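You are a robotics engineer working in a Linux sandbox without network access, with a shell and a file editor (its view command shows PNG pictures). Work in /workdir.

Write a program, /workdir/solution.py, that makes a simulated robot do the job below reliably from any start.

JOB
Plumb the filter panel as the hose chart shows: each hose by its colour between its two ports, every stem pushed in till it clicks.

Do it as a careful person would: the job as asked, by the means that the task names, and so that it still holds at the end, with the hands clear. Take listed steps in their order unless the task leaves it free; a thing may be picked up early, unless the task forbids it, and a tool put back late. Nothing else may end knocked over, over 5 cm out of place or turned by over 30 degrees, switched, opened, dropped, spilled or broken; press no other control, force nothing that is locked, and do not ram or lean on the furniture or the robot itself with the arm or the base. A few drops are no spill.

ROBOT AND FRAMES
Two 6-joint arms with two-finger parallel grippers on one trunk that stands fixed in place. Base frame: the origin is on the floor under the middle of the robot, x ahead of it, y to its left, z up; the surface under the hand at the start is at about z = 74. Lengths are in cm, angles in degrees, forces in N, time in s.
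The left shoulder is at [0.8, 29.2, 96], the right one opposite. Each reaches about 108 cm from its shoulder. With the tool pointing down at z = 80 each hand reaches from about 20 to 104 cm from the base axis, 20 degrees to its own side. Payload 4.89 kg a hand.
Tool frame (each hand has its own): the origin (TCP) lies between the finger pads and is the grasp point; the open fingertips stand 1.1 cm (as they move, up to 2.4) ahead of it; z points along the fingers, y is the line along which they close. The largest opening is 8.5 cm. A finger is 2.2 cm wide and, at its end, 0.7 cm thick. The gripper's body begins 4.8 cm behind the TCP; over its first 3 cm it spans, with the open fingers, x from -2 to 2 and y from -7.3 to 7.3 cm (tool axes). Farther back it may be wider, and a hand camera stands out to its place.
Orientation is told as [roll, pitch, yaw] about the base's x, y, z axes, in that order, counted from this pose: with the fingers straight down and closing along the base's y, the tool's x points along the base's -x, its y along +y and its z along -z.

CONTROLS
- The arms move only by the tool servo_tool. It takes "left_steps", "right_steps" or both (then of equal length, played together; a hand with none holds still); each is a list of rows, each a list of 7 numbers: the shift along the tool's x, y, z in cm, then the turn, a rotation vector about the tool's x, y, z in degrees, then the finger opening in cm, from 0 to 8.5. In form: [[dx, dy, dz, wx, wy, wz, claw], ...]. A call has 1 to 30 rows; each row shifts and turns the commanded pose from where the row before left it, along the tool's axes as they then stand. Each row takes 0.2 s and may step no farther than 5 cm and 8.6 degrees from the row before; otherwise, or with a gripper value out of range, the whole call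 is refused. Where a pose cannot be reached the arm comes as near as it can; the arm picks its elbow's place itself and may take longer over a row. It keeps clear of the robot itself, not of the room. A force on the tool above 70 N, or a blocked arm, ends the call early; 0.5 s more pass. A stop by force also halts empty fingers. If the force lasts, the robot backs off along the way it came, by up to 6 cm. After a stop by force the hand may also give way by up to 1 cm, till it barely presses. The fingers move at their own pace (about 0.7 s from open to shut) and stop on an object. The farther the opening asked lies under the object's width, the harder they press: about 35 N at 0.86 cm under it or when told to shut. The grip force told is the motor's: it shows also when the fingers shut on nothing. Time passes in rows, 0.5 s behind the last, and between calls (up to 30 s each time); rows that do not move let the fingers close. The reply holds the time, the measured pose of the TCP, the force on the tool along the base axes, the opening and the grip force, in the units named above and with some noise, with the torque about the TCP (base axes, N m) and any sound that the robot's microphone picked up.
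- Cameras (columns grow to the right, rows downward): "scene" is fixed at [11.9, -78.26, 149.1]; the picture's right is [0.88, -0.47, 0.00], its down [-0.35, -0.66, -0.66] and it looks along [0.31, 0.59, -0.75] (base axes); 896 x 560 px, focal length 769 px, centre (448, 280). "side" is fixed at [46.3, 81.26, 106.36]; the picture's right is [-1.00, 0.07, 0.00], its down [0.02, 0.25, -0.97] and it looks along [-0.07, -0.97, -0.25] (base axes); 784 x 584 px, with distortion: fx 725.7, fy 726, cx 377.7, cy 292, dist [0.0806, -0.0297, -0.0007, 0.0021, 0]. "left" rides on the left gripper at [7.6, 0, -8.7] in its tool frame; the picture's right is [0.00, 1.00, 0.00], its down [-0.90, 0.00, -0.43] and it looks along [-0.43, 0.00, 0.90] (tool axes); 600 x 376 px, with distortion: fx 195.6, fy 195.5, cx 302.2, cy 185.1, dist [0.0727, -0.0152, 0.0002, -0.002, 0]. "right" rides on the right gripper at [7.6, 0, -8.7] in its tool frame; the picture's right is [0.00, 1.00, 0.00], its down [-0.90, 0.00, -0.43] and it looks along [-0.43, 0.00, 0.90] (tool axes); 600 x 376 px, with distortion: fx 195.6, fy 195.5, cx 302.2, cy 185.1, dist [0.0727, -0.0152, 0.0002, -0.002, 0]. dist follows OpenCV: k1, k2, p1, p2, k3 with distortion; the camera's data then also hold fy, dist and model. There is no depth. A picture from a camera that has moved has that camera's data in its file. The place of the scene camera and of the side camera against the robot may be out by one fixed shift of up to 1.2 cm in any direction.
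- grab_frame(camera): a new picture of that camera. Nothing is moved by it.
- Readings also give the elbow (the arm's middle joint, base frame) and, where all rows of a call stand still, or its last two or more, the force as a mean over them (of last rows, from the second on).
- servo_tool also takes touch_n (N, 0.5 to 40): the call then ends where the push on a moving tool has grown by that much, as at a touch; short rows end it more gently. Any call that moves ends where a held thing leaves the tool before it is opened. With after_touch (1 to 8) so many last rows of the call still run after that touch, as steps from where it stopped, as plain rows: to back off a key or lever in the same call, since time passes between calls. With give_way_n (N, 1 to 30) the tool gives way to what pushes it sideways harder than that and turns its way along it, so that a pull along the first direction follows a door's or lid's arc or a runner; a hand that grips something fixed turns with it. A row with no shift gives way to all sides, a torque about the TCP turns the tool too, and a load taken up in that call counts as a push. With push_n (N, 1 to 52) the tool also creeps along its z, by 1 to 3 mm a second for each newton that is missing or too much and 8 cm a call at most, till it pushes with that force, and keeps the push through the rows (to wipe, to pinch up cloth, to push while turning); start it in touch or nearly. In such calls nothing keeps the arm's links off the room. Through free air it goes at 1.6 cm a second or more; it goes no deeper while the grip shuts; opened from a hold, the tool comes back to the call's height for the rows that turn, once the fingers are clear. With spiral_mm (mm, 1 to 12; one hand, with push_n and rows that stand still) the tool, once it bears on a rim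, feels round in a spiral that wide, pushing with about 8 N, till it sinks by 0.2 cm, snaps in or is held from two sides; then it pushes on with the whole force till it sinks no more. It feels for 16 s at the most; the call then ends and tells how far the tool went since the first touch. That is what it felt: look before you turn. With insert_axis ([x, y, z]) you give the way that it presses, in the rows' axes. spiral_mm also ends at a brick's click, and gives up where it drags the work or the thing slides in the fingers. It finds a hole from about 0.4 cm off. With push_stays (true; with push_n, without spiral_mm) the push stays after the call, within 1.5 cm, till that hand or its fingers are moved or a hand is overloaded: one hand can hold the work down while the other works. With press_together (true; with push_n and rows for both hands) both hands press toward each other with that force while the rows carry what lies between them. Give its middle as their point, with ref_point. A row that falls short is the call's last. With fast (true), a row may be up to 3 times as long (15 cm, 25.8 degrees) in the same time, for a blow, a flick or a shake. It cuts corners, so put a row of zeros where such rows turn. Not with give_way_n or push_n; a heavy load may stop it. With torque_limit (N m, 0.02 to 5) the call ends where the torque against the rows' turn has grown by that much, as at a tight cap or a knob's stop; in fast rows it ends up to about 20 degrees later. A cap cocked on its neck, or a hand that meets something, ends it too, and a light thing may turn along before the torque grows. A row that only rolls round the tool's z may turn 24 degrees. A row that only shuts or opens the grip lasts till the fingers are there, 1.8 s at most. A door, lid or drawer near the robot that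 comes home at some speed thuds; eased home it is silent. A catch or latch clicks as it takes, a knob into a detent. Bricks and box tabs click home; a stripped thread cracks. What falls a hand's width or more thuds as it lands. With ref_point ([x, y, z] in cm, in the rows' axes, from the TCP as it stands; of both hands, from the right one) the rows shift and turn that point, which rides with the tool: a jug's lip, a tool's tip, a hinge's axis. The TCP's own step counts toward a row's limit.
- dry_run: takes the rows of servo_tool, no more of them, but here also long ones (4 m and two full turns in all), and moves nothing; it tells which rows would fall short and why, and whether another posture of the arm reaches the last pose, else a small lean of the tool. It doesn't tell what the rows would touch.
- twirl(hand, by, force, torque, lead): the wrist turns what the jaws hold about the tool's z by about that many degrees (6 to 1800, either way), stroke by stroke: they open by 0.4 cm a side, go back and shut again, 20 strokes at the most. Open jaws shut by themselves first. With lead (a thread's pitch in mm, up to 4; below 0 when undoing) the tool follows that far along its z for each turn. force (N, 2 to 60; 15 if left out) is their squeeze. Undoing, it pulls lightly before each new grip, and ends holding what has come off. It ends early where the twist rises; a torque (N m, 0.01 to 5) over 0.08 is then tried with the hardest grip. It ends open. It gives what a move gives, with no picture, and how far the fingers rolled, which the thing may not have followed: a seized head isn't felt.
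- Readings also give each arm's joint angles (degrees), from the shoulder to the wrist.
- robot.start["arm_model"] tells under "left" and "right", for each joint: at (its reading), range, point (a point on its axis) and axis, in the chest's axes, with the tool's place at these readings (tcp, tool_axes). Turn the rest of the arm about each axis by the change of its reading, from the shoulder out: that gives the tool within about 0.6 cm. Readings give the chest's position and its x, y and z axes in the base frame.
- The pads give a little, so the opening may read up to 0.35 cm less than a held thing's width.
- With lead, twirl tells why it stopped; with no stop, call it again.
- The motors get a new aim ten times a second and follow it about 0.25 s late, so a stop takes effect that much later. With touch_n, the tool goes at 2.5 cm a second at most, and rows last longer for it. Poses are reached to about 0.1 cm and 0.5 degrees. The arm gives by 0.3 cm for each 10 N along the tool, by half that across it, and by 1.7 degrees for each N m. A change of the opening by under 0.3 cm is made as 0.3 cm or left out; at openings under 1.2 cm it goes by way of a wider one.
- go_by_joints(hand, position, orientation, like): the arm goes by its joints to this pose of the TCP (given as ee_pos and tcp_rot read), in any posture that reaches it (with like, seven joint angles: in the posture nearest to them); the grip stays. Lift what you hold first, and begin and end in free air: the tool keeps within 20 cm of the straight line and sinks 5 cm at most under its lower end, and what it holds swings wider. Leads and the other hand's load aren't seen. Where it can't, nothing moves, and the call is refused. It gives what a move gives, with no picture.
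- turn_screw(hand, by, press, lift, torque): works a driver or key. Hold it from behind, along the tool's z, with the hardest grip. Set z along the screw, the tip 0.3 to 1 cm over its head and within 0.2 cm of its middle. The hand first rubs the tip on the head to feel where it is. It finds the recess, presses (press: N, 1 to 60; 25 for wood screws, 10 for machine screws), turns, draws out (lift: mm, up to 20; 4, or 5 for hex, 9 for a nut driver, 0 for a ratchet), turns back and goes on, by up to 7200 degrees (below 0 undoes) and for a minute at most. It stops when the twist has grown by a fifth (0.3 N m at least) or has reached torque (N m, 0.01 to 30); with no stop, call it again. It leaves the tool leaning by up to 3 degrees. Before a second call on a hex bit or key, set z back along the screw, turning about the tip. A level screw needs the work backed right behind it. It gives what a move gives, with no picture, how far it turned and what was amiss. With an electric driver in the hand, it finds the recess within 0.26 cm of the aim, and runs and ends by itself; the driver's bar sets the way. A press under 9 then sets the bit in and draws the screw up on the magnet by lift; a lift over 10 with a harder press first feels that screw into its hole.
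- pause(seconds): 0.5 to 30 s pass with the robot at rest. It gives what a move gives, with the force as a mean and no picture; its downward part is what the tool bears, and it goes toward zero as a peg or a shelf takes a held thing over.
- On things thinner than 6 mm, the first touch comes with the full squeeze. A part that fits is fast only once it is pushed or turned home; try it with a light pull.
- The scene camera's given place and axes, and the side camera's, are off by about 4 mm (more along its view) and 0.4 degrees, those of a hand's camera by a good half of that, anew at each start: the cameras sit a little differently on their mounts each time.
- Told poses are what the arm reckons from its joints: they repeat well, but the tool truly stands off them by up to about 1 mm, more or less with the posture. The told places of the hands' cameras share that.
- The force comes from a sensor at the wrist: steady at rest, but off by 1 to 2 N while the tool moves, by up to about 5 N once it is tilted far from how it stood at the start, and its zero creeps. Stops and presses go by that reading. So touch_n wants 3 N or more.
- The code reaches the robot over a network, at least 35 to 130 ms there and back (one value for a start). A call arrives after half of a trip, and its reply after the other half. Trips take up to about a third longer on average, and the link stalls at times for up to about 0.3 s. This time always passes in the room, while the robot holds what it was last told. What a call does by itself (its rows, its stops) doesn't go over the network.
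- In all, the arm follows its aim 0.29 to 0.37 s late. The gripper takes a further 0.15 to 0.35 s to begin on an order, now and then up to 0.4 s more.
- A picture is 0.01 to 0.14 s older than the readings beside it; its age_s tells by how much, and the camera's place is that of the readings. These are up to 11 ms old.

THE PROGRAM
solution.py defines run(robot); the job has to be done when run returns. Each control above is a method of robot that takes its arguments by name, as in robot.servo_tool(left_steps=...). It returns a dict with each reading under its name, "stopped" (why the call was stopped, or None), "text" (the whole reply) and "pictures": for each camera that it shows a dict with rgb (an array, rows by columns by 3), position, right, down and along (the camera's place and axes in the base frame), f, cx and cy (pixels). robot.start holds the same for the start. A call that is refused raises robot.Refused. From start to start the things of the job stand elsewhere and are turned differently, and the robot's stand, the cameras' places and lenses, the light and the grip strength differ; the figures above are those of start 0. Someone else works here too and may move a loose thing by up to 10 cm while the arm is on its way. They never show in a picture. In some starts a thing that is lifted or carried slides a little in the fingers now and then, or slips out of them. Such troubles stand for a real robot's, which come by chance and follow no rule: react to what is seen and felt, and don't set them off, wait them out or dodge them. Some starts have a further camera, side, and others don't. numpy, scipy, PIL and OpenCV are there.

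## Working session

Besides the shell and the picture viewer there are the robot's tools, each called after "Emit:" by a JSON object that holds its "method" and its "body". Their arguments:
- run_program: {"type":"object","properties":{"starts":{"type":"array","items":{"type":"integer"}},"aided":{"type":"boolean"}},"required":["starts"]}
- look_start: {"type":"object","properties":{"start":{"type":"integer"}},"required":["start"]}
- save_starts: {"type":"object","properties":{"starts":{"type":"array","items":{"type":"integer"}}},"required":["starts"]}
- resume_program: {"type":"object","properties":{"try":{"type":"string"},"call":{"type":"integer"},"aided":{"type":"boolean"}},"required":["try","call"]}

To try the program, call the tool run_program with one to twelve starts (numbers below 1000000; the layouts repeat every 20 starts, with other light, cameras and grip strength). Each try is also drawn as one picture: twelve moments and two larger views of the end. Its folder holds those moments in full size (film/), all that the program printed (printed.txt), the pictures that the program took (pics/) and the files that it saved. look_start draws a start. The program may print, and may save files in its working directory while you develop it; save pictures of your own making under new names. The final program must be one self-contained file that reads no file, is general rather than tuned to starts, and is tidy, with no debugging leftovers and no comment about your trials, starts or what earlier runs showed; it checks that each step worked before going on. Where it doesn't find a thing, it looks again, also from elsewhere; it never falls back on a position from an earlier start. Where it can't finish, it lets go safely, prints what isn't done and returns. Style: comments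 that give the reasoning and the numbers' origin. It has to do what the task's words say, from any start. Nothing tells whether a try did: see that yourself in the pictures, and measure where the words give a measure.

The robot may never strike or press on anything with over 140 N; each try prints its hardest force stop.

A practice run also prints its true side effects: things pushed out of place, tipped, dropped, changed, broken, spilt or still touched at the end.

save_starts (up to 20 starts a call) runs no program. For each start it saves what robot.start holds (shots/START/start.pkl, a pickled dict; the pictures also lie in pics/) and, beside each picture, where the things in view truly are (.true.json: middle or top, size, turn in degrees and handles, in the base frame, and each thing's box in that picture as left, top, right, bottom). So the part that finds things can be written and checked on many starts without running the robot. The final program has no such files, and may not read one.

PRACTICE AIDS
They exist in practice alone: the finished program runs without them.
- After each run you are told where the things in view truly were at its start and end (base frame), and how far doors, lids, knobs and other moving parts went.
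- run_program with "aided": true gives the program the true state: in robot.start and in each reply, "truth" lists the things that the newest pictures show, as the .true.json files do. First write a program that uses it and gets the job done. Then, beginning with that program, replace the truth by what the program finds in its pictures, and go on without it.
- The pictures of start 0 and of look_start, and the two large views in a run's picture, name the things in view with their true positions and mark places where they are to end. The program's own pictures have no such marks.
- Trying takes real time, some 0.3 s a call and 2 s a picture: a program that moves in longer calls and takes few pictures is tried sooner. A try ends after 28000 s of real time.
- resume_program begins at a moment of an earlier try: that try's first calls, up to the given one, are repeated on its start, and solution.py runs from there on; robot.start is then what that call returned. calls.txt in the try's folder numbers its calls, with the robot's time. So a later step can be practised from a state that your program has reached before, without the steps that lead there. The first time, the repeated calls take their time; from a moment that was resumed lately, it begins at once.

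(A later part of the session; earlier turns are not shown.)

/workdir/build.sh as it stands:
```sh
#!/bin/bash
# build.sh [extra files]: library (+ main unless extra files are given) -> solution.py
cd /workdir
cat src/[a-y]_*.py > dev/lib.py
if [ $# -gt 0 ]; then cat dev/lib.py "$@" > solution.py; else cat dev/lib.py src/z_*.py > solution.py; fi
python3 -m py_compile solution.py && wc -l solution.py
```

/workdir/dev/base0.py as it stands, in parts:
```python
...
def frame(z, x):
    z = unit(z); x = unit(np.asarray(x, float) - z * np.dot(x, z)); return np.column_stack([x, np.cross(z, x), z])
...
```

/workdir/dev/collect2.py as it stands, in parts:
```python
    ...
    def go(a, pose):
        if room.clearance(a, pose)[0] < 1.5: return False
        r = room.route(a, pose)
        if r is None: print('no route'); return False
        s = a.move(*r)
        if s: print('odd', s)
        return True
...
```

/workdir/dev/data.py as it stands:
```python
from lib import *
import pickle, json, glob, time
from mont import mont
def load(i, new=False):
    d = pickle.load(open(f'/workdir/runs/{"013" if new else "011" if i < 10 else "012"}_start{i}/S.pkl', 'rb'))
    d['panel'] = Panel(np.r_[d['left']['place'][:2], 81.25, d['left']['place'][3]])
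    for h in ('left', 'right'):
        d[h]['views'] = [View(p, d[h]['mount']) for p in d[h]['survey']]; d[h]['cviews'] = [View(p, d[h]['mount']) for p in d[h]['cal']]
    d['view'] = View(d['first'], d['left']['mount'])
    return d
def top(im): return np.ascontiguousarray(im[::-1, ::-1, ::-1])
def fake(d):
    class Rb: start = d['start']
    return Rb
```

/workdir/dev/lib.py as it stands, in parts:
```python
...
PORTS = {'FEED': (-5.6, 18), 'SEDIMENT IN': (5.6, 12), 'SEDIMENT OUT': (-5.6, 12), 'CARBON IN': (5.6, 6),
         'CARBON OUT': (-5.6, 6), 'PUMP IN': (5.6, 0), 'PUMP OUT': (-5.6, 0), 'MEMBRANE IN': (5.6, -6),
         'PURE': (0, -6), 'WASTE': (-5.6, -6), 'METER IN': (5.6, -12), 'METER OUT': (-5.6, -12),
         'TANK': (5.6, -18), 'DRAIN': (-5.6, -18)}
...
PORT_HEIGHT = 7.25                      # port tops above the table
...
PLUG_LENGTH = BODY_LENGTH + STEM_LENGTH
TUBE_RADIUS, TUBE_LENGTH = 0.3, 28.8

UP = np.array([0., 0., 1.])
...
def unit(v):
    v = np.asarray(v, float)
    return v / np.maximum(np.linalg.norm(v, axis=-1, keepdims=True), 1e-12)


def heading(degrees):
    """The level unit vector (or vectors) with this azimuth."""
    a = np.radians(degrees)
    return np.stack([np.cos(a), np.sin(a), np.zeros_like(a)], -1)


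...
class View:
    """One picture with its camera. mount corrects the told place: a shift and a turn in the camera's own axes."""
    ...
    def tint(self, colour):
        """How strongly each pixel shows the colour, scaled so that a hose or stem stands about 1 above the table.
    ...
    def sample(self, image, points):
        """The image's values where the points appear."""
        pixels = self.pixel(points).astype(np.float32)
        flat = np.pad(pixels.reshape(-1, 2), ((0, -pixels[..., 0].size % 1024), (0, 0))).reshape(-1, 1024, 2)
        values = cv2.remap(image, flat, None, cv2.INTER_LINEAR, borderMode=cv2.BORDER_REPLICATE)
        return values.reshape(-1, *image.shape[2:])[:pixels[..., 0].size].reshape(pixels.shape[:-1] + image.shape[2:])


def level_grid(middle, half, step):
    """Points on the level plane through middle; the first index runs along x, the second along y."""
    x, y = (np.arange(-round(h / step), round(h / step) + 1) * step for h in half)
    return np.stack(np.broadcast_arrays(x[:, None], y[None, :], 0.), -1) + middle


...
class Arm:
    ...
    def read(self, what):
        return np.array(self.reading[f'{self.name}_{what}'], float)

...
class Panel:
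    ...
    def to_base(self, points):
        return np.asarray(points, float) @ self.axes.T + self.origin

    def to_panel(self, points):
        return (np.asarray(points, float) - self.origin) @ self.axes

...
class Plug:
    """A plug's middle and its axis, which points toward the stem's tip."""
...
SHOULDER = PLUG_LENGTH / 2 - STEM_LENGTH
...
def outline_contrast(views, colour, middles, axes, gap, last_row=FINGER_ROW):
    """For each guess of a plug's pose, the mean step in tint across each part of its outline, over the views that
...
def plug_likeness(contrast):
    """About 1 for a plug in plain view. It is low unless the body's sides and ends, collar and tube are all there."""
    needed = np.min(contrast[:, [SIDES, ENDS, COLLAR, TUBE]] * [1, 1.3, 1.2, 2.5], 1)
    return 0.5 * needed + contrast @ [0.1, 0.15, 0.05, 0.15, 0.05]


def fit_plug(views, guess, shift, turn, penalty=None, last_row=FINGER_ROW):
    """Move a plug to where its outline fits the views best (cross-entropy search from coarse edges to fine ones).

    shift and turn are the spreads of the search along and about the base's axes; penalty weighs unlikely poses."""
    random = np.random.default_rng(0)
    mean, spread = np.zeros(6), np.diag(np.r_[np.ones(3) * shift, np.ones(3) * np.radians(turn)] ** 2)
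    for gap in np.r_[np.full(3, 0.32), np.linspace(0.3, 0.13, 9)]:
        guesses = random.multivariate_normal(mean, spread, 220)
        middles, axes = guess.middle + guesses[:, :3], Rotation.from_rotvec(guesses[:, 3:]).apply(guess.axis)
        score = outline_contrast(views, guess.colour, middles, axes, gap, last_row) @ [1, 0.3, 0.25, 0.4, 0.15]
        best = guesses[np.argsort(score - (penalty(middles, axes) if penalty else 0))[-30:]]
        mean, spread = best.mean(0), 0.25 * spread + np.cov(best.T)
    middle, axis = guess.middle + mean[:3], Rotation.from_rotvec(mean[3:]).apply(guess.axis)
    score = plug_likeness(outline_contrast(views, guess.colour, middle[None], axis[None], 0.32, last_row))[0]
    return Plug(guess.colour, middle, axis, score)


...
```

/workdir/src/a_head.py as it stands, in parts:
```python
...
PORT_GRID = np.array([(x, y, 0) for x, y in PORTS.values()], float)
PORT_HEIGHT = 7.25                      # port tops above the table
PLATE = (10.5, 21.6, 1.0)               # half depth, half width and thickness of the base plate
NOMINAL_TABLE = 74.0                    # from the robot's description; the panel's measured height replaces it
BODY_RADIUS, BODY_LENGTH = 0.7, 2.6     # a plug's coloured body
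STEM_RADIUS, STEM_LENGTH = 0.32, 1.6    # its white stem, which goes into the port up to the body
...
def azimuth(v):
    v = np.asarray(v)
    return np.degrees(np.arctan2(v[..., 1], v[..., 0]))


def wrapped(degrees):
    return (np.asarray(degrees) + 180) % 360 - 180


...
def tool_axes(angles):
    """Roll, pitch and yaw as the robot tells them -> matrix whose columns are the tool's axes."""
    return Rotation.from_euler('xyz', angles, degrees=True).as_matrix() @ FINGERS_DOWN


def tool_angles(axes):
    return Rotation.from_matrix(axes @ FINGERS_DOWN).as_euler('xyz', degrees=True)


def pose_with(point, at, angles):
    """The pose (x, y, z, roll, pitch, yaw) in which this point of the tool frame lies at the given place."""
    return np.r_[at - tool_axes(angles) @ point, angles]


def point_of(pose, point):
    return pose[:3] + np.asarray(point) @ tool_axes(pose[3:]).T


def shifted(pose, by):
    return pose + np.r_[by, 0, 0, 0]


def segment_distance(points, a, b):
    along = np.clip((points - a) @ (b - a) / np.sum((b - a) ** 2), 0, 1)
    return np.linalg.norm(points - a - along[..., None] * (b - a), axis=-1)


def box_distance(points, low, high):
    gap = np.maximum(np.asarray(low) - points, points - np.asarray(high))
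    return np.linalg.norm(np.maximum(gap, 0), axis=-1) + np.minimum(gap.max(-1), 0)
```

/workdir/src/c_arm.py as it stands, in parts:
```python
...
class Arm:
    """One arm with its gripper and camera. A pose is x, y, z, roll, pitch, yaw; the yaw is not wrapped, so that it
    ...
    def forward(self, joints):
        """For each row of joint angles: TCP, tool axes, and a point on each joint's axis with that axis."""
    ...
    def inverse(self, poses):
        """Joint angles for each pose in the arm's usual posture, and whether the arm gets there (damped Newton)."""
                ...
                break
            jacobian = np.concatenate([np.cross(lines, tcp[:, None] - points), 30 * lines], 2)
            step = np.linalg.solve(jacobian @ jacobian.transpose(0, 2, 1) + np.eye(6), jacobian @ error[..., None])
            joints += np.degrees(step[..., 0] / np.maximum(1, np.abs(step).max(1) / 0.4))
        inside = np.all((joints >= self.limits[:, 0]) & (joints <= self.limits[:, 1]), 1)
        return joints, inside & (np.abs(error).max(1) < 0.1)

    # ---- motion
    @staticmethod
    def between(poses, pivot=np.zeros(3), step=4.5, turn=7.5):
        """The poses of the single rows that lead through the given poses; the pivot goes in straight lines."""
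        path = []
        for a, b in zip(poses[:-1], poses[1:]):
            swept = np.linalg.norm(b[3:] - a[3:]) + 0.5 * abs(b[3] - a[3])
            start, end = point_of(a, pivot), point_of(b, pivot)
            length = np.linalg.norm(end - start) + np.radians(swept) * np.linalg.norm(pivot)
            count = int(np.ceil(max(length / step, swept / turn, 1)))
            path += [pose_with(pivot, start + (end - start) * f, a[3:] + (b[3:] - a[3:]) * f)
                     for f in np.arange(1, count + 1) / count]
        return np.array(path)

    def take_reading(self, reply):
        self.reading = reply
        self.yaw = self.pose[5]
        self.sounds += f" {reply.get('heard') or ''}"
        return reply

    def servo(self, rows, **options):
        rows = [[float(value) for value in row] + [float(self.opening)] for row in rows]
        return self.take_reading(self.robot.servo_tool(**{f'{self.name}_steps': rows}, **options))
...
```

View /workdir/v/a.png

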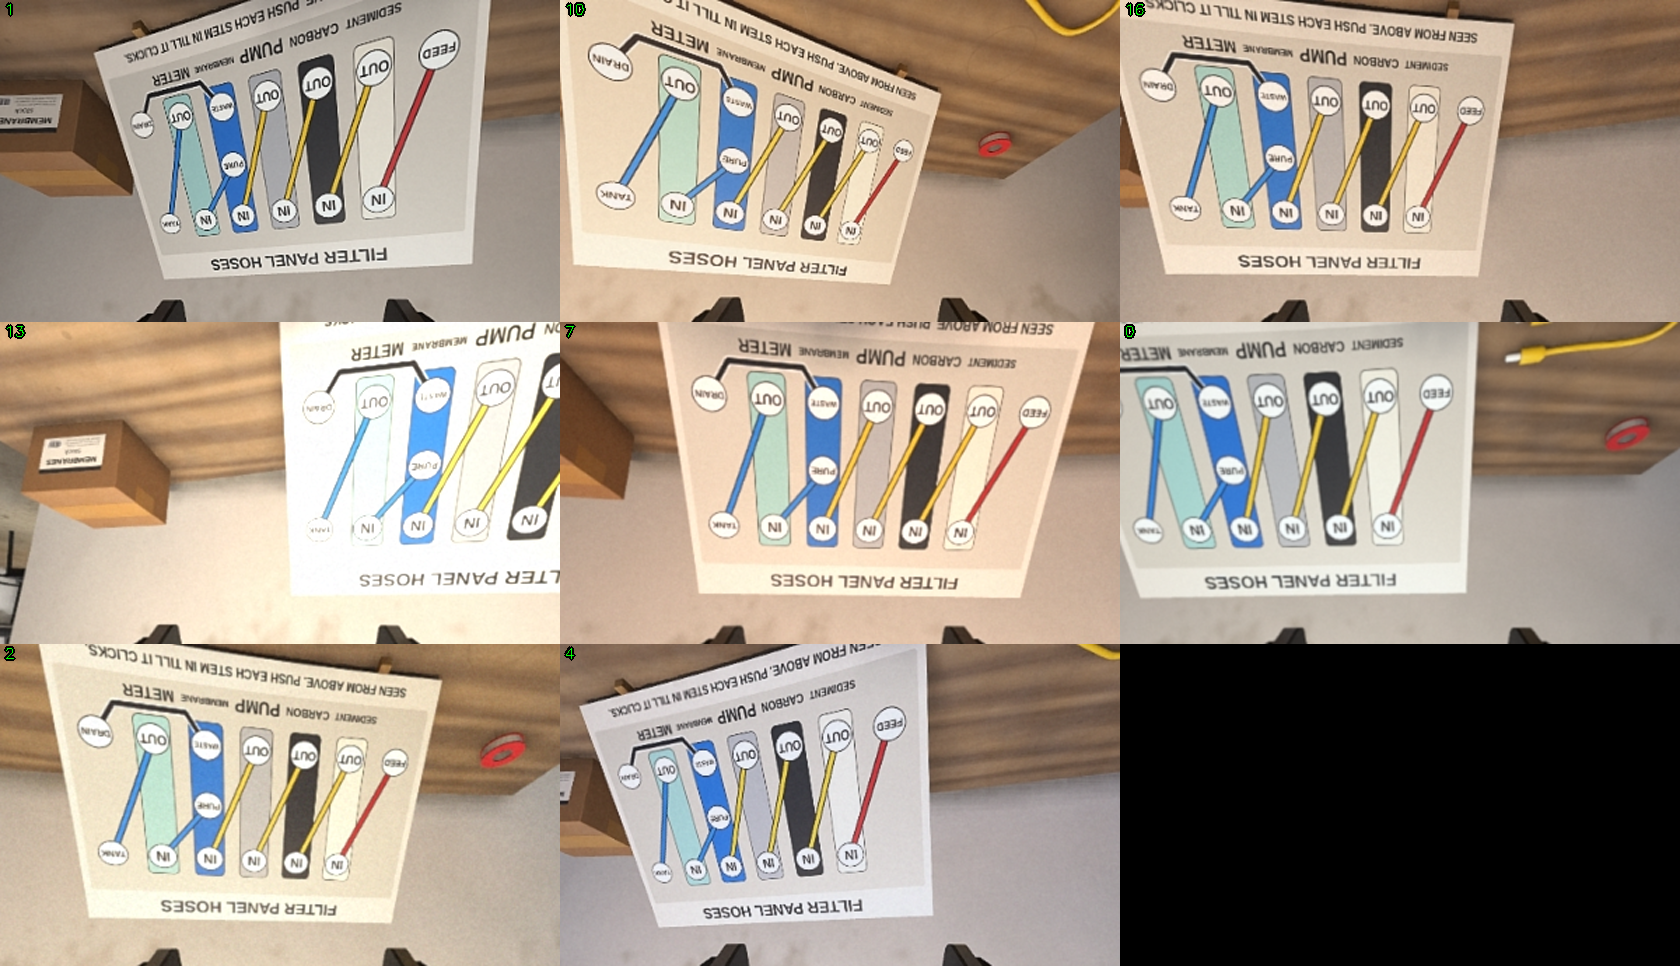

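```bash
cd /workdir && python3 - <<'E'
s=open('src/a_head.py').read()
s+='''

def climb(score, spreads, rounds):
    """The offsets that maximise score(offsets, round), by cross-entropy search from zero with the given spreads."""
    random = np.random.default_rng(0)
    mean, spread = np.zeros(len(spreads)), np.diag(np.square(spreads))
    for number in range(rounds):
        guesses = random.multivariate_normal(mean, spread, 220)
        best = guesses[np.argsort(score(guesses, number))[-30:]]
        mean, spread = best.mean(0), 0.25 * spread + np.cov(best.T)
    return mean
'''
open('src/a_head.py','w').write(s)
s=open('src/f_plugs.py').read()
a=s.index("    random = np.random.default_rng(0)"); b=s.index("    score = plug_likeness(outline_contrast(views, guess.colour, middle[None]")
s=s[:a]+'''    gaps = np.r_[np.full(3, 0.32), np.linspace(0.3, 0.13, 9)]

    def moved(offsets):
        return guess.middle + offsets[..., :3], Rotation.from_rotvec(offsets[..., 3:], degrees=True).apply(guess.axis)

    def fit(offsets, number):
        contrast = outline_contrast(views, guess.colour, *moved(offsets), gaps[number], last_row)
        return contrast @ [1, 0.3, 0.25, 0.4, 0.15] - (penalty(*moved(offsets)) if penalty else 0)

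    middle, axis = moved(climb(fit, np.r_[np.ones(3) * shift, np.ones(3) * turn], len(gaps)))
'''+s[b:]
s=s.replace("fits the views best (cross-entropy search from coarse edges to fine ones).","fits the views best, going from coarse edges to fine ones.")
open('src/f_plugs.py','w').write(s)
E
cat > src/dd_chart.py <<'E'
E
rm src/dd_chart.py; git -C /workdir status >/dev/null 2>&1 || true
mv src/g_hoses.py src/h_hoses.py; mv src/f_plugs.py src/g_plugs.py; mv src/e_room.py src/f_room.py
cat > src/e_chart.py <<'E'


# --------------------------------------------------------------------------------------------------------- the chart
# The chart is an A3 sheet on an easel. On it, u runs from the middle to the left and v from the lower edge upward.
# It shows the panel from above; each port is a circle of 1.7 cm radius. All measured in a rectified picture.
CHART_SIZE, CHART_LEAN, CHART_FOOT = (42., 29.7), 30., 1.9      # width and height; lean; lower edge above the table
CHART_PORTS = {name: np.array([0.95 * y, 14.7 + 1.14 * x]) for name, (x, y) in PORTS.items()}


def chart_points(places, spots):
    """Where spots (u, v) of the sheet lie for each place of the chart (x, y, z of its lower edge's middle, and yaw)."""
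    places, spots, lean = np.asarray(places)[..., None, :], np.asarray(spots, float), np.radians(CHART_LEAN)
    upward = heading(places[..., 3]) * np.sin(lean) + UP * np.cos(lean)
    return places[..., :3] + spots[..., :1] * heading(places[..., 3] + 90) + spots[..., 1:] * upward


def search_chart(views, panel):
    """The chart's place behind the panel, and how well it fits. The landmarks are the black and the blue cartridge of
    its drawing, 3.7 cm wide, each with white circles at its ends."""
    rows = (6.7, 11, 12.5, 17, 18.5, 22.7)
    inside = [(u, v) for u in (-1.45, 1.45) for v in rows]
    outside = [(u, v) for u in (-2.3, 2.3) for v in rows] + [(u, v) for u in (-1, 1) for v in (5.5, 23.9)]
    circles = [(u, v + up) for v in (8.3, 21.1) for u, up in ((-1.25, 0.5), (1.25, -0.5), (0, -1.25), (0, 1.25))]
    spots = np.array(inside + outside + circles)
    weights = np.concatenate([np.full(len(part), weight / len(part)) for part, weight in ((inside, 1), (outside, -0.5), (circles, -0.5))])

    def fit(places):
        marks = [np.mean([np.minimum(view.sample(view.tint(colour), chart_points(places, spots + [CHART_PORTS[port][0], 0])) @ weights, 1)
                          for view in views], 0) for colour, port in (('black', 'CARBON IN'), ('blue', 'MEMBRANE IN'))]
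        return (np.min(marks, 0) + np.mean(marks, 0)) / 2

    feet = panel.to_base(level_grid([27, 0, CHART_FOOT - PORT_HEIGHT], (16, 22), 0.7)).reshape(-1, 3)
    guesses = [np.c_[feet, np.full(len(feet), panel.yaw + yaw)] for yaw in np.arange(-35, 36, 7.)]
    best = np.vstack(guesses)[np.concatenate([fit(places) for places in guesses]).argmax()]
    place = best + climb(lambda offsets, _: fit(best + offsets), [0.5, 0.5, 0.2, 4], 12)
    return place, fit(place)


def drawn_line(first, second):
    """Spots along the line between two ports, outside their circles. The chart leads a line that would run through
    a third port of the same row round it, 2.9 cm to the outside."""
    a, b = CHART_PORTS[first], CHART_PORTS[second]
    if a[1] == b[1] and abs(a[0] - b[0]) > 8:
        return np.linspace(a + 2.4 * unit(b - a), b + 2.4 * unit(a - b), 20) + [0, 2.9 * np.sign(a[1] - CHART_PORTS['PURE'][1])]
    return np.linspace(a + 2.2 * unit(b - a), b + 2.2 * unit(a - b), 20)


def read_chart(views, place):
    """The chart's lines as (colour, port, port). A line is a stripe that stands out in its colour from the paper
    0.8 cm to both sides for most of its length; the clearest ones are taken first, and no port has two."""
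    found = []
    for first, second in combinations(PORTS, 2):
        line = drawn_line(first, second)
        across = unit(line[-1] - line[0])[::-1] * [1, -1]
        points = chart_points(place, line + (np.arange(-0.3, 0.31, 0.15)[:, None] + [0, -0.8, 0.8])[..., None, None] * across)
        for colour in COLOURS:
            tints = np.array([view.sample(view.tint(colour), points) for view in views])
            clear = np.percentile(tints[:, :, 0] - tints[:, :, 1:].max(2), 40, axis=-1).max()
            found.append((clear * (0.3 if colour == 'black' else 1), colour, first, second))        # colours are dark too
    lines = []
    for clear, colour, first, second in sorted(found, reverse=True):
        if clear > 0.12 and not any(port in line for line in lines for port in (first, second)):
            lines.append((colour, first, second))
    return lines
E
sed -i "s/^TUBE_RADIUS, TUBE_LENGTH = 0.3, 28.8/TUBE_RADIUS, TUBE_LENGTH = 0.3, 28.8\nCOLOURS = ('red', 'yellow', 'blue', 'black')/" src/a_head.py
./build.sh dev/collect2.py; cd dev; cat > t14.py <<'E'
from data import *
import lib, inspect
src=inspect.getsource(lib.read_chart).replace("    lines = []\n","    print('   ',' '.join(f'{c[:3]}{s:.2f}' for s,c,a,b in sorted(found,reverse=True)[:13]))\n    lines = []\n"); exec(src)
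for i in (1,10,16,13,7,0,2,4):
    d=load(i,True); P=d['panel']; V=[View(p,d['left']['mount']) for p in d['chart']]
    for vs in (V,V[:1],V[1:]):
        t=time.time(); pl,s=search_chart(vs,P); t1=time.time()-t
        L=read_chart(vs,pl)
        if i==1 and vs is V: L0=sorted(L); print(L0)
        print(i,P.to_panel(pl[:3]).round(2),round(pl[3]-P.yaw,1),round(s,2),sorted(L)==L0,round(t1,1),round(time.time()-t,1))
E
python3 t14.py
```

```text
765 solution.py
    red1.11 yel1.01 yel0.99 yel0.98 blu0.80 blu0.70 bla0.46 bla0.22 bla0.15 bla0.10 bla0.09 bla0.06 red0.03
[('black', 'WASTE', 'DRAIN'), ('blue', 'METER OUT', 'TANK'), ('blue', 'PURE', 'METER IN'), ('red', 'FEED', 'SEDIMENT IN'), ('yellow', 'CARBON OUT', 'PUMP IN'), ('yellow', 'PUMP OUT', 'MEMBRANE IN'), ('yellow', 'SEDIMENT OUT', 'CARBON IN')]
1 [21.39 -7.59 -5.76] 17.7 0.88 True 0.5 0.6
    red1.09 yel1.01 yel0.99 yel0.98 blu0.79 blu0.66 bla0.45 bla0.22 bla0.17 bla0.09 bla0.08 red0.03 bla0.03
1 [21.42 -7.58 -5.75] 17.7 0.89 True 0.2 0.3
    red1.11 yel0.96 yel0.96 yel0.94 blu0.80 blu0.70 bla0.41 bla0.20 bla0.14 bla0.09 bla0.08 red0.02 bla0.01
1 [21.31 -7.64 -5.76] 18.1 0.87 True 0.2 0.3
    blu1.00 red0.99 yel0.77 yel0.74 blu0.70 yel0.68 bla0.35 bla0.17 bla0.15 bla0.12 red0.12 bla0.11 red0.06
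10 [24.59  4.57 -5.65] -22.4 0.83 True 0.5 0.6
    red0.98 blu0.98 yel0.78 yel0.74 blu0.69 yel0.68 bla0.31 bla0.19 bla0.14 bla0.13 red0.11 bla0.11 bla0.07
10 [24.5   4.56 -5.62] -22.2 0.82 True 0.3 0.3
    blu0.97 red0.89 yel0.75 yel0.70 blu0.68 yel0.61 bla0.35 bla0.18 bla0.18 bla0.12 red0.12 bla0.10 red0.05
10 [24.76  4.59 -5.7 ] -22.7 0.84 True 0.2 0.3
    red1.12 blu1.01 yel0.83 yel0.83 yel0.80 blu0.74 bla0.41 bla0.21 bla0.15 bla0.12 bla0.11 red0.07 bla0.04
16 [21.77  1.47 -5.8 ] -4.0 0.88 True 0.4 0.5
    red1.07 blu1.02 yel0.84 yel0.79 yel0.77 blu0.76 bla0.39 bla0.21 bla0.15 bla0.11 bla0.10 red0.07 bla0.05
16 [21.82  1.42 -5.8 ] -3.9 0.9 True 0.2 0.3
    red1.14 blu0.93 yel0.84 yel0.83 yel0.80 blu0.68 bla0.40 bla0.22 bla0.13 bla0.10 bla0.10 red0.08 bla0.04
16 [21.87  1.51 -5.87] -4.1 0.86 True 0.2 0.3
    red1.19 yel1.19 yel1.17 yel1.16 blu0.82 blu0.64 bla0.38 bla0.20 bla0.11 bla0.10 bla0.08 bla0.06 blu0.02
13 [17.67 16.   -5.74] 6.0 0.81 True 0.5 0.6
    red1.19 yel1.04 yel1.02 yel0.97 blu0.84 blu0.63 bla0.39 bla0.20 bla0.09 bla0.09 bla0.07 bla0.05 blu0.02
13 [17.69 15.96 -5.78] 6.3 0.84 True 0.2 0.3
    red1.19 yel1.19 yel1.17 yel1.16 blu0.73 blu0.68 bla0.28 bla0.15 bla0.07 bla0.07 bla0.06 bla0.06 blu0.02
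13 [17.68 15.86 -5.68] 6.9 0.8 True 0.2 0.3
    red1.13 blu1.08 yel0.95 yel0.85 blu0.82 yel0.78 bla0.38 bla0.18 bla0.12 red0.09 bla0.09 bla0.09 bla0.05
7 [19.51 -0.33 -5.81] -3.1 0.88 True 0.4 0.5
    red1.09 blu1.06 yel0.96 yel0.86 blu0.83 yel0.77 bla0.36 bla0.17 bla0.14 bla0.09 red0.09 bla0.09 bla0.05
7 [19.51 -0.29 -5.78] -3.3 0.9 True 0.2 0.2
    red1.14 blu1.03 yel0.83 yel0.81 yel0.77 blu0.74 bla0.36 bla0.19 bla0.12 bla0.09 red0.08 bla0.06 red0.03
7 [19.55 -0.41 -5.88] -2.6 0.86 True 0.2 0.3
    red1.11 yel1.04 yel1.01 yel0.99 blu0.87 blu0.75 bla0.40 bla0.20 bla0.10 bla0.06 bla0.05 blu0.03 bla0.02
0 [19.   -4.63 -5.77] 3.5 0.87 True 0.4 0.5
    red1.09 yel1.05 yel1.01 yel0.99 blu0.87 blu0.75 bla0.35 bla0.18 bla0.10 bla0.06 bla0.05 bla0.03 yel0.01
0 [19.13 -4.72 -5.83] 3.5 0.89 True 0.2 0.2
    red1.11 yel0.95 yel0.95 yel0.93 blu0.83 blu0.64 bla0.38 bla0.18 bla0.09 bla0.06 bla0.05 blu0.03 bla0.02
0 [19.01 -4.61 -5.8 ] 3.4 0.85 True 0.2 0.2
    red1.02 blu0.93 yel0.82 yel0.78 yel0.74 blu0.66 bla0.34 bla0.14 bla0.11 bla0.10 bla0.08 red0.04 blu0.04
2 [22.75  6.99 -5.77] -6.8 0.83 True 0.3 0.4
    red1.00 blu0.94 yel0.81 yel0.78 yel0.74 blu0.67 bla0.35 bla0.13 bla0.11 bla0.10 bla0.08 red0.04 bla0.03
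2 [22.69  6.99 -5.72] -6.7 0.82 True 0.2 0.2
    red1.03 blu0.86 yel0.79 yel0.77 yel0.76 blu0.61 bla0.36 bla0.20 bla0.10 bla0.09 bla0.06 red0.04 blu0.03
2 [23.02  7.05 -5.93] -6.8 0.83 True 0.2 0.2
    red1.02 yel0.92 yel0.90 yel0.89 blu0.71 blu0.56 bla0.37 bla0.21 bla0.14 bla0.08 bla0.07 bla0.06 blu0.03
4 [23.24 -3.46 -5.78] 15.1 0.82 True 0.3 0.4
    red1.01 yel0.92 yel0.90 yel0.89 blu0.71 blu0.56 bla0.37 bla0.19 bla0.12 bla0.07 bla0.07 bla0.06 blu0.01
4 [23.39 -3.5  -5.83] 15.0 0.82 True 0.2 0.2
    red1.02 yel0.90 yel0.90 yel0.87 blu0.69 blu0.52 bla0.36 bla0.20 bla0.13 bla0.08 bla0.07 bla0.06 blu0.03
4 [23.21 -3.45 -5.76] 15.1 0.81 True 0.2 0.2
```

```bash
cd /workdir && sed -i 's/CHART_FOOT = (42., 29.7), 30., 1.9 /CHART_FOOT = (42., 29.7), 30., 1.5 /; s/if clear > 0.12 and/if clear > 0.15 and/' src/e_chart.py && cat > src/f_room.py <<'E'


# ------------------------------------------------------------------------------------------- room for the hand to move
NO_LOAD = np.empty((0, 4))
ARCH_TOP = 14.0                         # of a plumbed hose, above the port tops


def gripper_spheres(opening):
    """The gripper as spheres (x, y, z, radius) in the tool frame, after the robot's description and its pictures."""
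    half, tip = opening / 2, 2.4 - 1.3 * (opening / 8.5) ** 2
    side = [(x, half + 0.35, tip - back, 0.35) for x in (-0.75, 0.75) for back in (0.35, 1.4, 2.6)]
    side += [(0, half + 1.2, tip - 4.2, 1.2), (0, 0.6 * half + 3, -4, 1.4), (0, 0.2 * half + 4.9, -7, 1.6),
             (0, 0.5 * half + 1, -4.5, 2), (-4.3, 1, -9.7, 1.3), (-4.3, 1, -11.5, 1.3)]
    middle = [(0, 0, -7.5, 3), (0, 0, -12.5, 3.9), (0, 0, -16, 4), (0, 0, -20, 4.2), (8.1, 0, -10, 1.8), (5.5, 0, -11.5, 1.5)]
    return np.array(side + [(x, -y, z, r) for x, y, z, r in side] + middle)


def arch(a, b):
    """Points along a hose that rises from the ports a and b. It keeps its tight bend, so its legs lean together."""
    rise = np.linspace(0, 1, 16)[:, None]
    inward = 0.9 * np.clip(1.4 * rise - 0.4, 0, 1) ** 1.3
    return np.vstack([port + ((a + b) / 2 - port) * inward + UP * ARCH_TOP * rise for port in (a, b)])


class Room:
    """What the hands must keep clear of."""

    def __init__(self):
        self.panel = None
        self.chart = None               # middle of its lower edge and yaw
        self.standing = {}              # first port -> points along the hose that stands there, in the panel frame

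    def distance(self, points):
        """From each point to the nearest obstacle. What is not yet located is assumed to fill all its likely room."""
        table = self.panel.table if self.panel else NOMINAL_TABLE
        distance = np.minimum(points[..., 2] - table, box_distance(points, (-50, -60, 0), (16, 60, 81)))     # own stand
        if self.panel is None:
            return np.minimum(distance, points[..., 2] - table - 22)
        local = self.panel.to_panel(points)
        if self.chart is None:
            distance = np.minimum(distance, box_distance(local, (19, -36, -9), (50, 36, 19)))
        else:
            across, upward = chart_points(self.chart, np.eye(2)) - self.chart[:3]
            on_sheet = (points - self.chart[:3]) @ np.c_[across, upward, np.cross(across, upward)]
            half, height = CHART_SIZE[0] / 2, CHART_SIZE[1]
            distance = np.minimum(distance, box_distance(on_sheet, (-half, -3, -0.5), (half, height, 14)))   # with its easel
        plate = np.array([PLATE[0], PLATE[1], PLATE[2] - PORT_HEIGHT])
        distance = np.minimum(distance, box_distance(local, plate * [-1, -1, 2], plate))
        near = np.all(np.abs(local) < [22, 34, 26], -1)
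        local, nearest = local[near], distance[near]
        for y, height, radius in CARTRIDGES:
            nearest = np.minimum(nearest, segment_distance(local, np.array([-5.8, y, height]), np.array([5.8, y, height])) - radius)
        posts = np.vstack([PORT_GRID - UP * depth for depth in np.arange(1.15, 6.2, 0.8)])
        nearest = np.minimum(nearest, cKDTree(posts).query(local)[0] - POST_RADIUS)
        if self.standing:
            nearest = np.minimum(nearest, cKDTree(np.vstack(list(self.standing.values()))).query(local)[0] - 0.6)
        distance[near] = nearest
        return distance

    def gaps(self, arm, poses, load, opening):
        """For each pose, the room round each sphere of gripper, load, wrist and forearm; -99 where the arm cannot go."""
        poses = np.atleast_2d(poses)
        joints, reached = arm.inverse(poses)
        spheres = np.vstack([gripper_spheres(arm.opening if opening is None else opening), load])
        centres = poses[:, None, :3] + spheres[:, :3] @ tool_axes(poses[:, 3:]).transpose(0, 2, 1)
        links = arm.forward(joints)[2]
        links = np.concatenate([links[:, 3:], (links[:, 2:3] + 3 * links[:, 3:4]) / 4, (links[:, 2:3] + links[:, 3:4]) / 2], 1)
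        gaps = self.distance(np.concatenate([centres, links], 1)) - np.r_[spheres[:, 3], np.full(links.shape[1], 6.5)]
        return np.where(reached[:, None], gaps, -99.)

    def clearance(self, arm, poses, load=NO_LOAD, opening=None):
        return self.gaps(arm, poses, load, opening).min(1)

    def crowding(self, arm, poses, load=NO_LOAD, opening=None):
        """A cost for each pose that grows as parts come within 2 cm of something; infinite for an overlap."""
        gaps = self.gaps(arm, poses, load, opening)
        return np.where(gaps.min(1) > -0.4, np.sum(np.maximum(2 - gaps, 0) ** 2, 1), np.inf)

    def route(self, arm, goal, load=NO_LOAD):
        """Poses that lead to the goal: straight, or up, across and down, or by a stop nearer to the shoulder.

        Short routes win; each step with less than 3 cm of room costs extra. None if there is no way."""
        start = arm.pose
        routes = [[goal]]
        for height in [h for h in np.arange(84., 121, 6) if h > min(start[2], goal[2])]:
            rise, fall = (shifted(pose, UP * max(height - pose[2], 0)) for pose in (start, goal))
            stop = (rise + fall) / 2
            stop[:2] += 12 * unit([38, 20 * arm.side] - stop[:2])
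            routes += [[rise, fall, goal], [rise, goal], [fall, goal], [rise, stop, fall, goal], [stop, goal]]
        paths = [arm.between([start, *route], step=3.) for route in routes]
        room = self.clearance(arm, np.vstack([start, goal, *paths]), load)
        needed = min(1., room[1] - 0.2, room[0] - 0.2 if room[0] > -99 else 1.)
        rooms = np.split(room[2:], np.cumsum([len(path) for path in paths])[:-1])
        costs = [len(r) + 2 * np.sum(np.maximum(3 - r, 0) ** 2) if r.min() >= max(needed, -50) else np.inf for r in rooms]
        return routes[int(np.argmin(costs))] if min(costs) < np.inf else None
E
python3 - <<'E'
s=open('/workdir/src/a_head.py').read()
s=s.replace("""PLATE = (""","""POST_RADIUS = 1.15                      # of the post round each port
CARTRIDGES = [(12, -3.9, 2.1), (6, -3.9, 2.1), (0, -3.9, 2.3), (-6, -3.9, 2.1), (-12, -4.6, 1.4)]       # y, z, radius
PLATE = (""")
open('/workdir/src/a_head.py','w').write(s)
s=open('/workdir/src/c_arm.py').read()
a=s.index("    @staticmethod\n    def between"); b=s.index("    def take_reading")
s=s[:a]+'''    @staticmethod
    def between(poses, pivot=np.zeros(3), step=4.5, turn=7.5):
        """The poses of the single rows that lead through the given poses; the pivot goes in straight lines."""
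        path = []
        for a, b in zip(poses[:-1], poses[1:]):
            swept = np.linalg.norm(b[3:] - a[3:]) + 0.5 * abs(b[3] - a[3])
            start, end = point_of(a, pivot), point_of(b, pivot)
            length = np.linalg.norm(end - start) + np.radians(swept) * np.linalg.norm(pivot)
            count = int(np.ceil(max(length / step, swept / turn, 1)))
            angles = np.linspace(a[3:], b[3:], count + 1)[1:]
            path.append(np.c_[np.linspace(start, end, count + 1)[1:] - tool_axes(angles) @ pivot, angles])
        return np.vstack(path)

'''+s[b:]
open('/workdir/src/c_arm.py','w').write(s)
E
cat > src/i_plans.py <<'E'


# ----------------------------------------------------------------------------------------------------------- planning
OPEN = 3.0                              # leaves 0.8 cm on each side of a plug, and passes the other plug 4 cm away
PAD_CORNER = np.array([-1.1, 0., 2.4])  # the corner of the closed finger pads that is farthest from the camera
HANG_OUT, HANG_DROP, HANG_LEAN = 2.9, 1.8, 11.      # with one plug upright, the other hangs so far beside and below it


class Hold:
    """How a plug sits in the fingers: its tip, its axis and the side that the hand is on, in the tool frame.

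    The fingers lie at a slant to the plug, so that the tube passes the gripper's body. The pads reach 0.55 cm past
    the plug's axis, which just clears the table, and stay 2.9 cm behind its tip, which just clears a port."""

    def __init__(self, slant=33.):
        sine, cosine = np.sin(np.radians(slant)), np.cos(np.radians(slant))
        self.axis, self.side = np.array([sine, 0., cosine]), np.array([cosine, 0., -sine])
        self.tip = PAD_CORNER + 2.9 * self.axis + 0.55 * self.side

    def pose(self, tip, axis, side, near_yaw):
        """The hand's pose with the plug's tip and axis as given and the hand toward that side of it."""
        across = unit(np.cross(axis, side))
        angles = tool_angles(np.c_[axis, np.cross(across, axis), across] @ [self.axis, self.side, np.cross(self.axis, self.side)])
        angles[2] = near_yaw + wrapped(angles[2] - near_yaw)
        return pose_with(self.tip, tip, angles)

    def upright(self, tip, yaw):
        """The pose with the plug pointing down. The hand then leans toward the azimuth yaw + 180."""
        return self.pose(tip, -UP, -heading(yaw), yaw)

    def load(self, hang=0, margin=0.):
        """The held leg as spheres; with hang (+1 or -1, along the tool's y) the other leg and its plug too."""
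        legs = [(*(self.tip - back * self.axis), (0.7 if back < 5 else 0.4) + margin) for back in np.arange(3., 16, 2)]
        if hang:
            legs += [(*(self.tip - back * self.axis + [0, hang * (HANG_OUT + 0.07 * back), 0]), (0.7 if 0 < back < 3 else 0.4) + margin)
                     for back in np.arange(-1.4, 15, 1.8)]
        return np.array(legs)


class Link:
    """One line of the chart, and the ports of it that have their plug."""

    def __init__(self, colour, *ports):
        self.colour, self.ports, self.seated = colour, ports, []

    def __str__(self):
        return f'{self.colour} hose {self.ports[0]} - {self.ports[1]}'

    def other(self, port):
        return self.ports[self.ports[0] == port]


def plan_second_end(room, arm, plug, anchor, goal):
    """How to bring the plug that hangs from the port at anchor to the port at goal: cost, grasp and carrying poses.

    The plug is taken from outside and swung round the anchor, and the hand turns along to spare the hose a twist."""
    hold, out, onward = Hold(), plug.tip - anchor, goal - anchor
    grasps = np.array([hold.pose(plug.tip, plug.axis, heading(azimuth(out) + aside), 0.) for aside in np.arange(-75, 76, 15)])
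    backed = np.c_[grasps[:, :3] - 4 * tool_axes(grasps[:, 3:])[:, :, 2], grasps[:, 3:]]
    grasp_costs = room.crowding(arm, grasps, opening=OPEN) + room.crowding(arm, backed, opening=OPEN) + np.linspace(-2, 2, 11) ** 2
    yaws = np.arange(-150., 151, 15)
    seat_costs = room.crowding(arm, [hold.upright(goal - UP * STEM_LENGTH, yaw) for yaw in yaws], opening=OPEN)
    options = []
    for i in np.argsort(grasp_costs)[:2]:
        for swing in (azimuth(onward) - azimuth(out)) % 360 + np.array([0, -360]):
            turns = yaws - grasps[i, 5]
            costs = grasp_costs[i] + seat_costs + ((turns - 0.65 * swing) / 30) ** 2 + (swing / 90) ** 2
            for j in [j for j in np.argsort(costs)[:2] if costs[j] < np.inf]:
                reach = np.linspace(np.linalg.norm(out[:2]) + 1, np.linalg.norm(onward), 9) + 2 * np.sin(np.linspace(0, np.pi, 9))
                tips = anchor + reach[:, None] * heading(azimuth(out) + np.linspace(0, swing, 9)) + 2.5 * UP
                options.append((costs[j], grasps[i], [hold.upright(tip, yaw) for tip, yaw in zip(tips, np.linspace(grasps[i, 5], yaws[j], 9))]))
    if not options:
        return np.inf, None, None
    carrying = room.crowding(arm, np.vstack([carry for _, _, carry in options]), hold.load()[:4], 2 * BODY_RADIUS).reshape(-1, 9)
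    return min([(cost + extra, grasp, carry) for (cost, grasp, carry), extra in zip(options, carrying.mean(1))], key=lambda plan: plan[0])


def plan_first_end(room, arms, link):
    """The ways to seat a hose's first plug as (cost, arm, port, yaw, hang), cheapest first. The other plug must hang
    freely, and one of the arms must be able to take it from there to its port."""
    hold, ways = Hold(), []
    yaws = room.panel.yaw + np.arange(-120., 121, 15)
    for port in link.ports:
        anchor, goal = room.panel.port(port), room.panel.port(link.other(port))
        poses = [hold.upright(anchor + UP * rise, yaw) for yaw in yaws for rise in (-STEM_LENGTH, 3, 8)]
        for hang in (1, -1):
            costs = {arm: room.crowding(arm, poses, hold.load(hang), OPEN).reshape(-1, 3).sum(1) for arm in arms}
            room.standing[port] = np.linspace(UP, ARCH_TOP * UP, 14) + [*PORTS[port], 0]
            for i in np.argsort(np.min(list(costs.values()), 0))[:6]:
                out = heading(yaws[i] + 90 * hang)
                hanging = Plug(link.colour, anchor + HANG_OUT * out + UP * (SHOULDER - HANG_DROP), -UP - np.tan(np.radians(HANG_LEAN)) * out)
                if any(costs[arm][i] < np.inf for arm in arms):
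                    second = min(plan_second_end(room, arm, hanging, anchor, goal)[0] for arm in arms)
                    ways += [(costs[arm][i] + second, arm, port, yaws[i], hang) for arm in arms]
            del room.standing[port]
    return sorted([way for way in ways if way[0] < np.inf], key=lambda way: way[0])
E
./build.sh dev/collect2.py; cd dev; cat > t15.py <<'E'
from data import *
import sys
LINKS=[('red','FEED','SEDIMENT IN'),('yellow','SEDIMENT OUT','CARBON IN'),('yellow','CARBON OUT','PUMP IN'),('yellow','PUMP OUT','MEMBRANE IN'),('blue','PURE','METER IN'),('blue','METER OUT','TANK'),('black','WASTE','DRAIN')]
for i in map(int,sys.argv[1:]):
    d=load(i,True); P=d['panel']; room=Room(); room.panel=P
    room.chart,_=search_chart([View(p,d['left']['mount']) for p in d['chart']],P)
    arms=[Arm(fake(d),n) for n in ('left','right')]
    print('start',i)
    for l in LINKS:
        t=time.time(); W=plan_first_end(room,arms,Link(*l)); t=time.time()-t
        s=''; seen=set()
        for c,a,p,y,h in W:
            if (a.name,p,h) in seen: continue
            seen.add((a.name,p,h)); s+=f' | {c:.0f} {a.name[0]} {p[:3]+p[-1]} {y-P.yaw:.0f} {h:+d}'
        print(f'  {l[0][:3]} {t:.1f}s',s[:150])
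        room.standing[l[1]]=arch(*[np.array([*PORTS[p],0.]) for p in l[1:]])
E
python3 t15.py 0 13 1
```

```text
879 solution.py
start 0
  red 1.6s  | 5 l FEED 90 -1 | 5 r FEED 90 -1 | 6 l FEED -60 +1 | 6 r FEED -60 +1 | 7 l SEDN 0 +1 | 7 r SEDN 0 +1 | 12 l SEDN 60 -1 | 12 r SEDN 60 -1
  yel 1.6s  | 10 l SEDT 105 +1 | 10 r SEDT 105 +1 | 12 l CARN 60 -1 | 12 r CARN 60 -1 | 16 l SEDT -15 -1 | 16 r SEDT -15 -1 | 19 l CARN 45 +1 | 19 r CARN 45 +1
  yel 1.5s  | 10 l CART 105 +1 | 10 r CART 105 +1 | 13 l PUMN 60 -1 | 13 r PUMN 60 -1 | 17 l CART -15 -1 | 17 r CART -15 -1 | 23 r PUMN 30 +1 | 23 l PUMN 30 +1
  yel 1.5s  | 11 l PUMT 105 +1 | 11 r PUMT 105 +1 | 11 l MEMN 60 -1 | 11 r MEMN 60 -1 | 17 l PUMT -15 -1 | 17 r PUMT -15 -1 | 22 l MEMN 45 +1 | 22 r MEMN 45 +1
  blu 1.1s  | 9 r METN 120 +1 | 10 l METN 60 +1 | 10 l METN 60 -1 | 10 r METN 60 -1 | 11 l PURE 30 -1 | 11 r PURE 30 -1 | 42 l PURE 45 +1 | 42 r PURE 45 +1
  blu 1.7s  | 5 r TANK 75 +1 | 8 r TANK 15 -1 | 8 l TANK 15 -1 | 8 l TANK 45 +1 | 9 l METT -45 -1 | 9 r METT -45 -1 | 9 l METT 105 +1 | 9 r METT 105 +1
  bla 1.4s  | 7 r DRAN 105 +1 | 8 l DRAN 60 +1 | 20 l WASE -30 -1 | 20 r WASE -30 -1 | 22 l DRAN 0 -1 | 24 l WASE 30 +1 | 24 r WASE 30 +1
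start 13
  red 1.8s  | 7 l FEED -60 -1 | 7 l SEDN 0 +1 | 7 r SEDN 0 +1 | 7 l FEED -120 +1 | 9 r FEED 120 -1 | 13 r FEED -15 +1 | 15 l SEDN 60 -1 | 15 r SEDN 60 -1
  yel 1.8s  | 10 l SEDT 105 +1 | 10 r SEDT 105 +1 | 15 l CARN 60 -1 | 15 r CARN 60 -1 | 17 l SEDT 15 -1 | 17 r SEDT 15 -1 | 19 l CARN 45 +1 | 19 r CARN 45 +1
  yel 1.7s  | 10 l CART 105 +1 | 10 r CART 105 +1 | 14 l PUMN 60 -1 | 14 r PUMN 60 -1 | 17 l CART -15 -1 | 17 r CART -15 -1 | 23 l PUMN 30 +1 | 23 r PUMN 30 +1
  yel 1.6s  | 11 l PUMT 105 +1 | 11 r PUMT 105 +1 | 13 l MEMN 60 -1 | 13 r MEMN 60 -1 | 18 l PUMT -15 -1 | 18 r PUMT -15 -1 | 22 l MEMN 45 +1 | 22 r MEMN 45 +1
  blu 1.3s  | 10 r METN 60 +1 | 11 r METN 60 -1 | 11 l PURE 30 -1 | 11 r PURE 30 -1 | 12 l METN 45 -1 | 14 l METN 45 +1 | 42 l PURE 45 +1 | 42 r PURE 45 +1
  blu 1.8s  | 5 r TANK 90 +1 | 6 l TANK 0 -1 | 6 r TANK 0 -1 | 7 r METT 120 +1 | 8 l METT -45 -1 | 8 r METT -45 -1 | 8 l METT 75 +1 | 12 l TANK 30 +1
  bla 1.6s  | 8 r DRAN 90 +1 | 8 l DRAN 60 +1 | 10 l DRAN 15 -1 | 10 r DRAN 15 -1 | 20 l WASE -30 -1 | 20 r WASE -30 -1 | 22 l WASE 30 +1 | 22 r WASE 30 +1
start 1
  red 1.7s  | 7 l FEED -60 -1 | 7 r FEED -60 -1 | 7 l FEED 0 +1 | 7 r FEED 0 +1 | 7 l SEDN 0 +1 | 7 r SEDN 0 +1 | 9 l SEDN 120 -1 | 9 r SEDN 120 -1
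  yel 1.5s  | 10 l SEDT 105 +1 | 10 r SEDT 105 +1 | 12 l CARN 60 -1 | 12 r CARN 60 -1 | 16 l SEDT -15 -1 | 16 r SEDT -15 -1 | 19 l CARN 45 +1 | 19 r CARN 45 +1
  yel 1.3s  | 10 l CART 105 +1 | 10 r CART 105 +1 | 12 l PUMN 60 -1 | 12 r PUMN 60 -1 | 17 l CART -15 -1 | 17 r CART -15 -1 | 23 l PUMN 30 +1 | 23 r PUMN 30 +1
  yel 1.4s  | 11 l PUMT 105 +1 | 11 r PUMT 105 +1 | 11 l MEMN 60 -1 | 11 r MEMN 60 -1 | 17 l PUMT -15 -1 | 17 r PUMT -15 -1 | 22 l MEMN 45 +1 | 22 r MEMN 45 +1
  blu 1.0s  | 10 l METN 60 -1 | 10 r METN 60 -1 | 10 r METN 120 +1 | 11 l METN 60 +1 | 11 l PURE 30 -1 | 11 r PURE 30 -1 | 42 l PURE 45 +1 | 42 r PURE 45 +1
  blu 1.6s  | 5 r TANK 75 +1 | 5 l TANK 60 +1 | 7 l METT 120 +1 | 7 r METT 120 +1 | 7 l TANK 15 -1 | 7 r TANK 15 -1 | 8 l METT -45 -1 | 8 r METT -45 -1
  bla 1.3s  | 7 r DRAN 105 +1 | 7 l DRAN 90 +1 | 13 l DRAN 0 -1 | 13 r DRAN 0 -1 | 20 l WASE -30 -1 | 20 r WASE -30 -1 | 23 l WASE 30 +1 | 23 r WASE 30 +1
```

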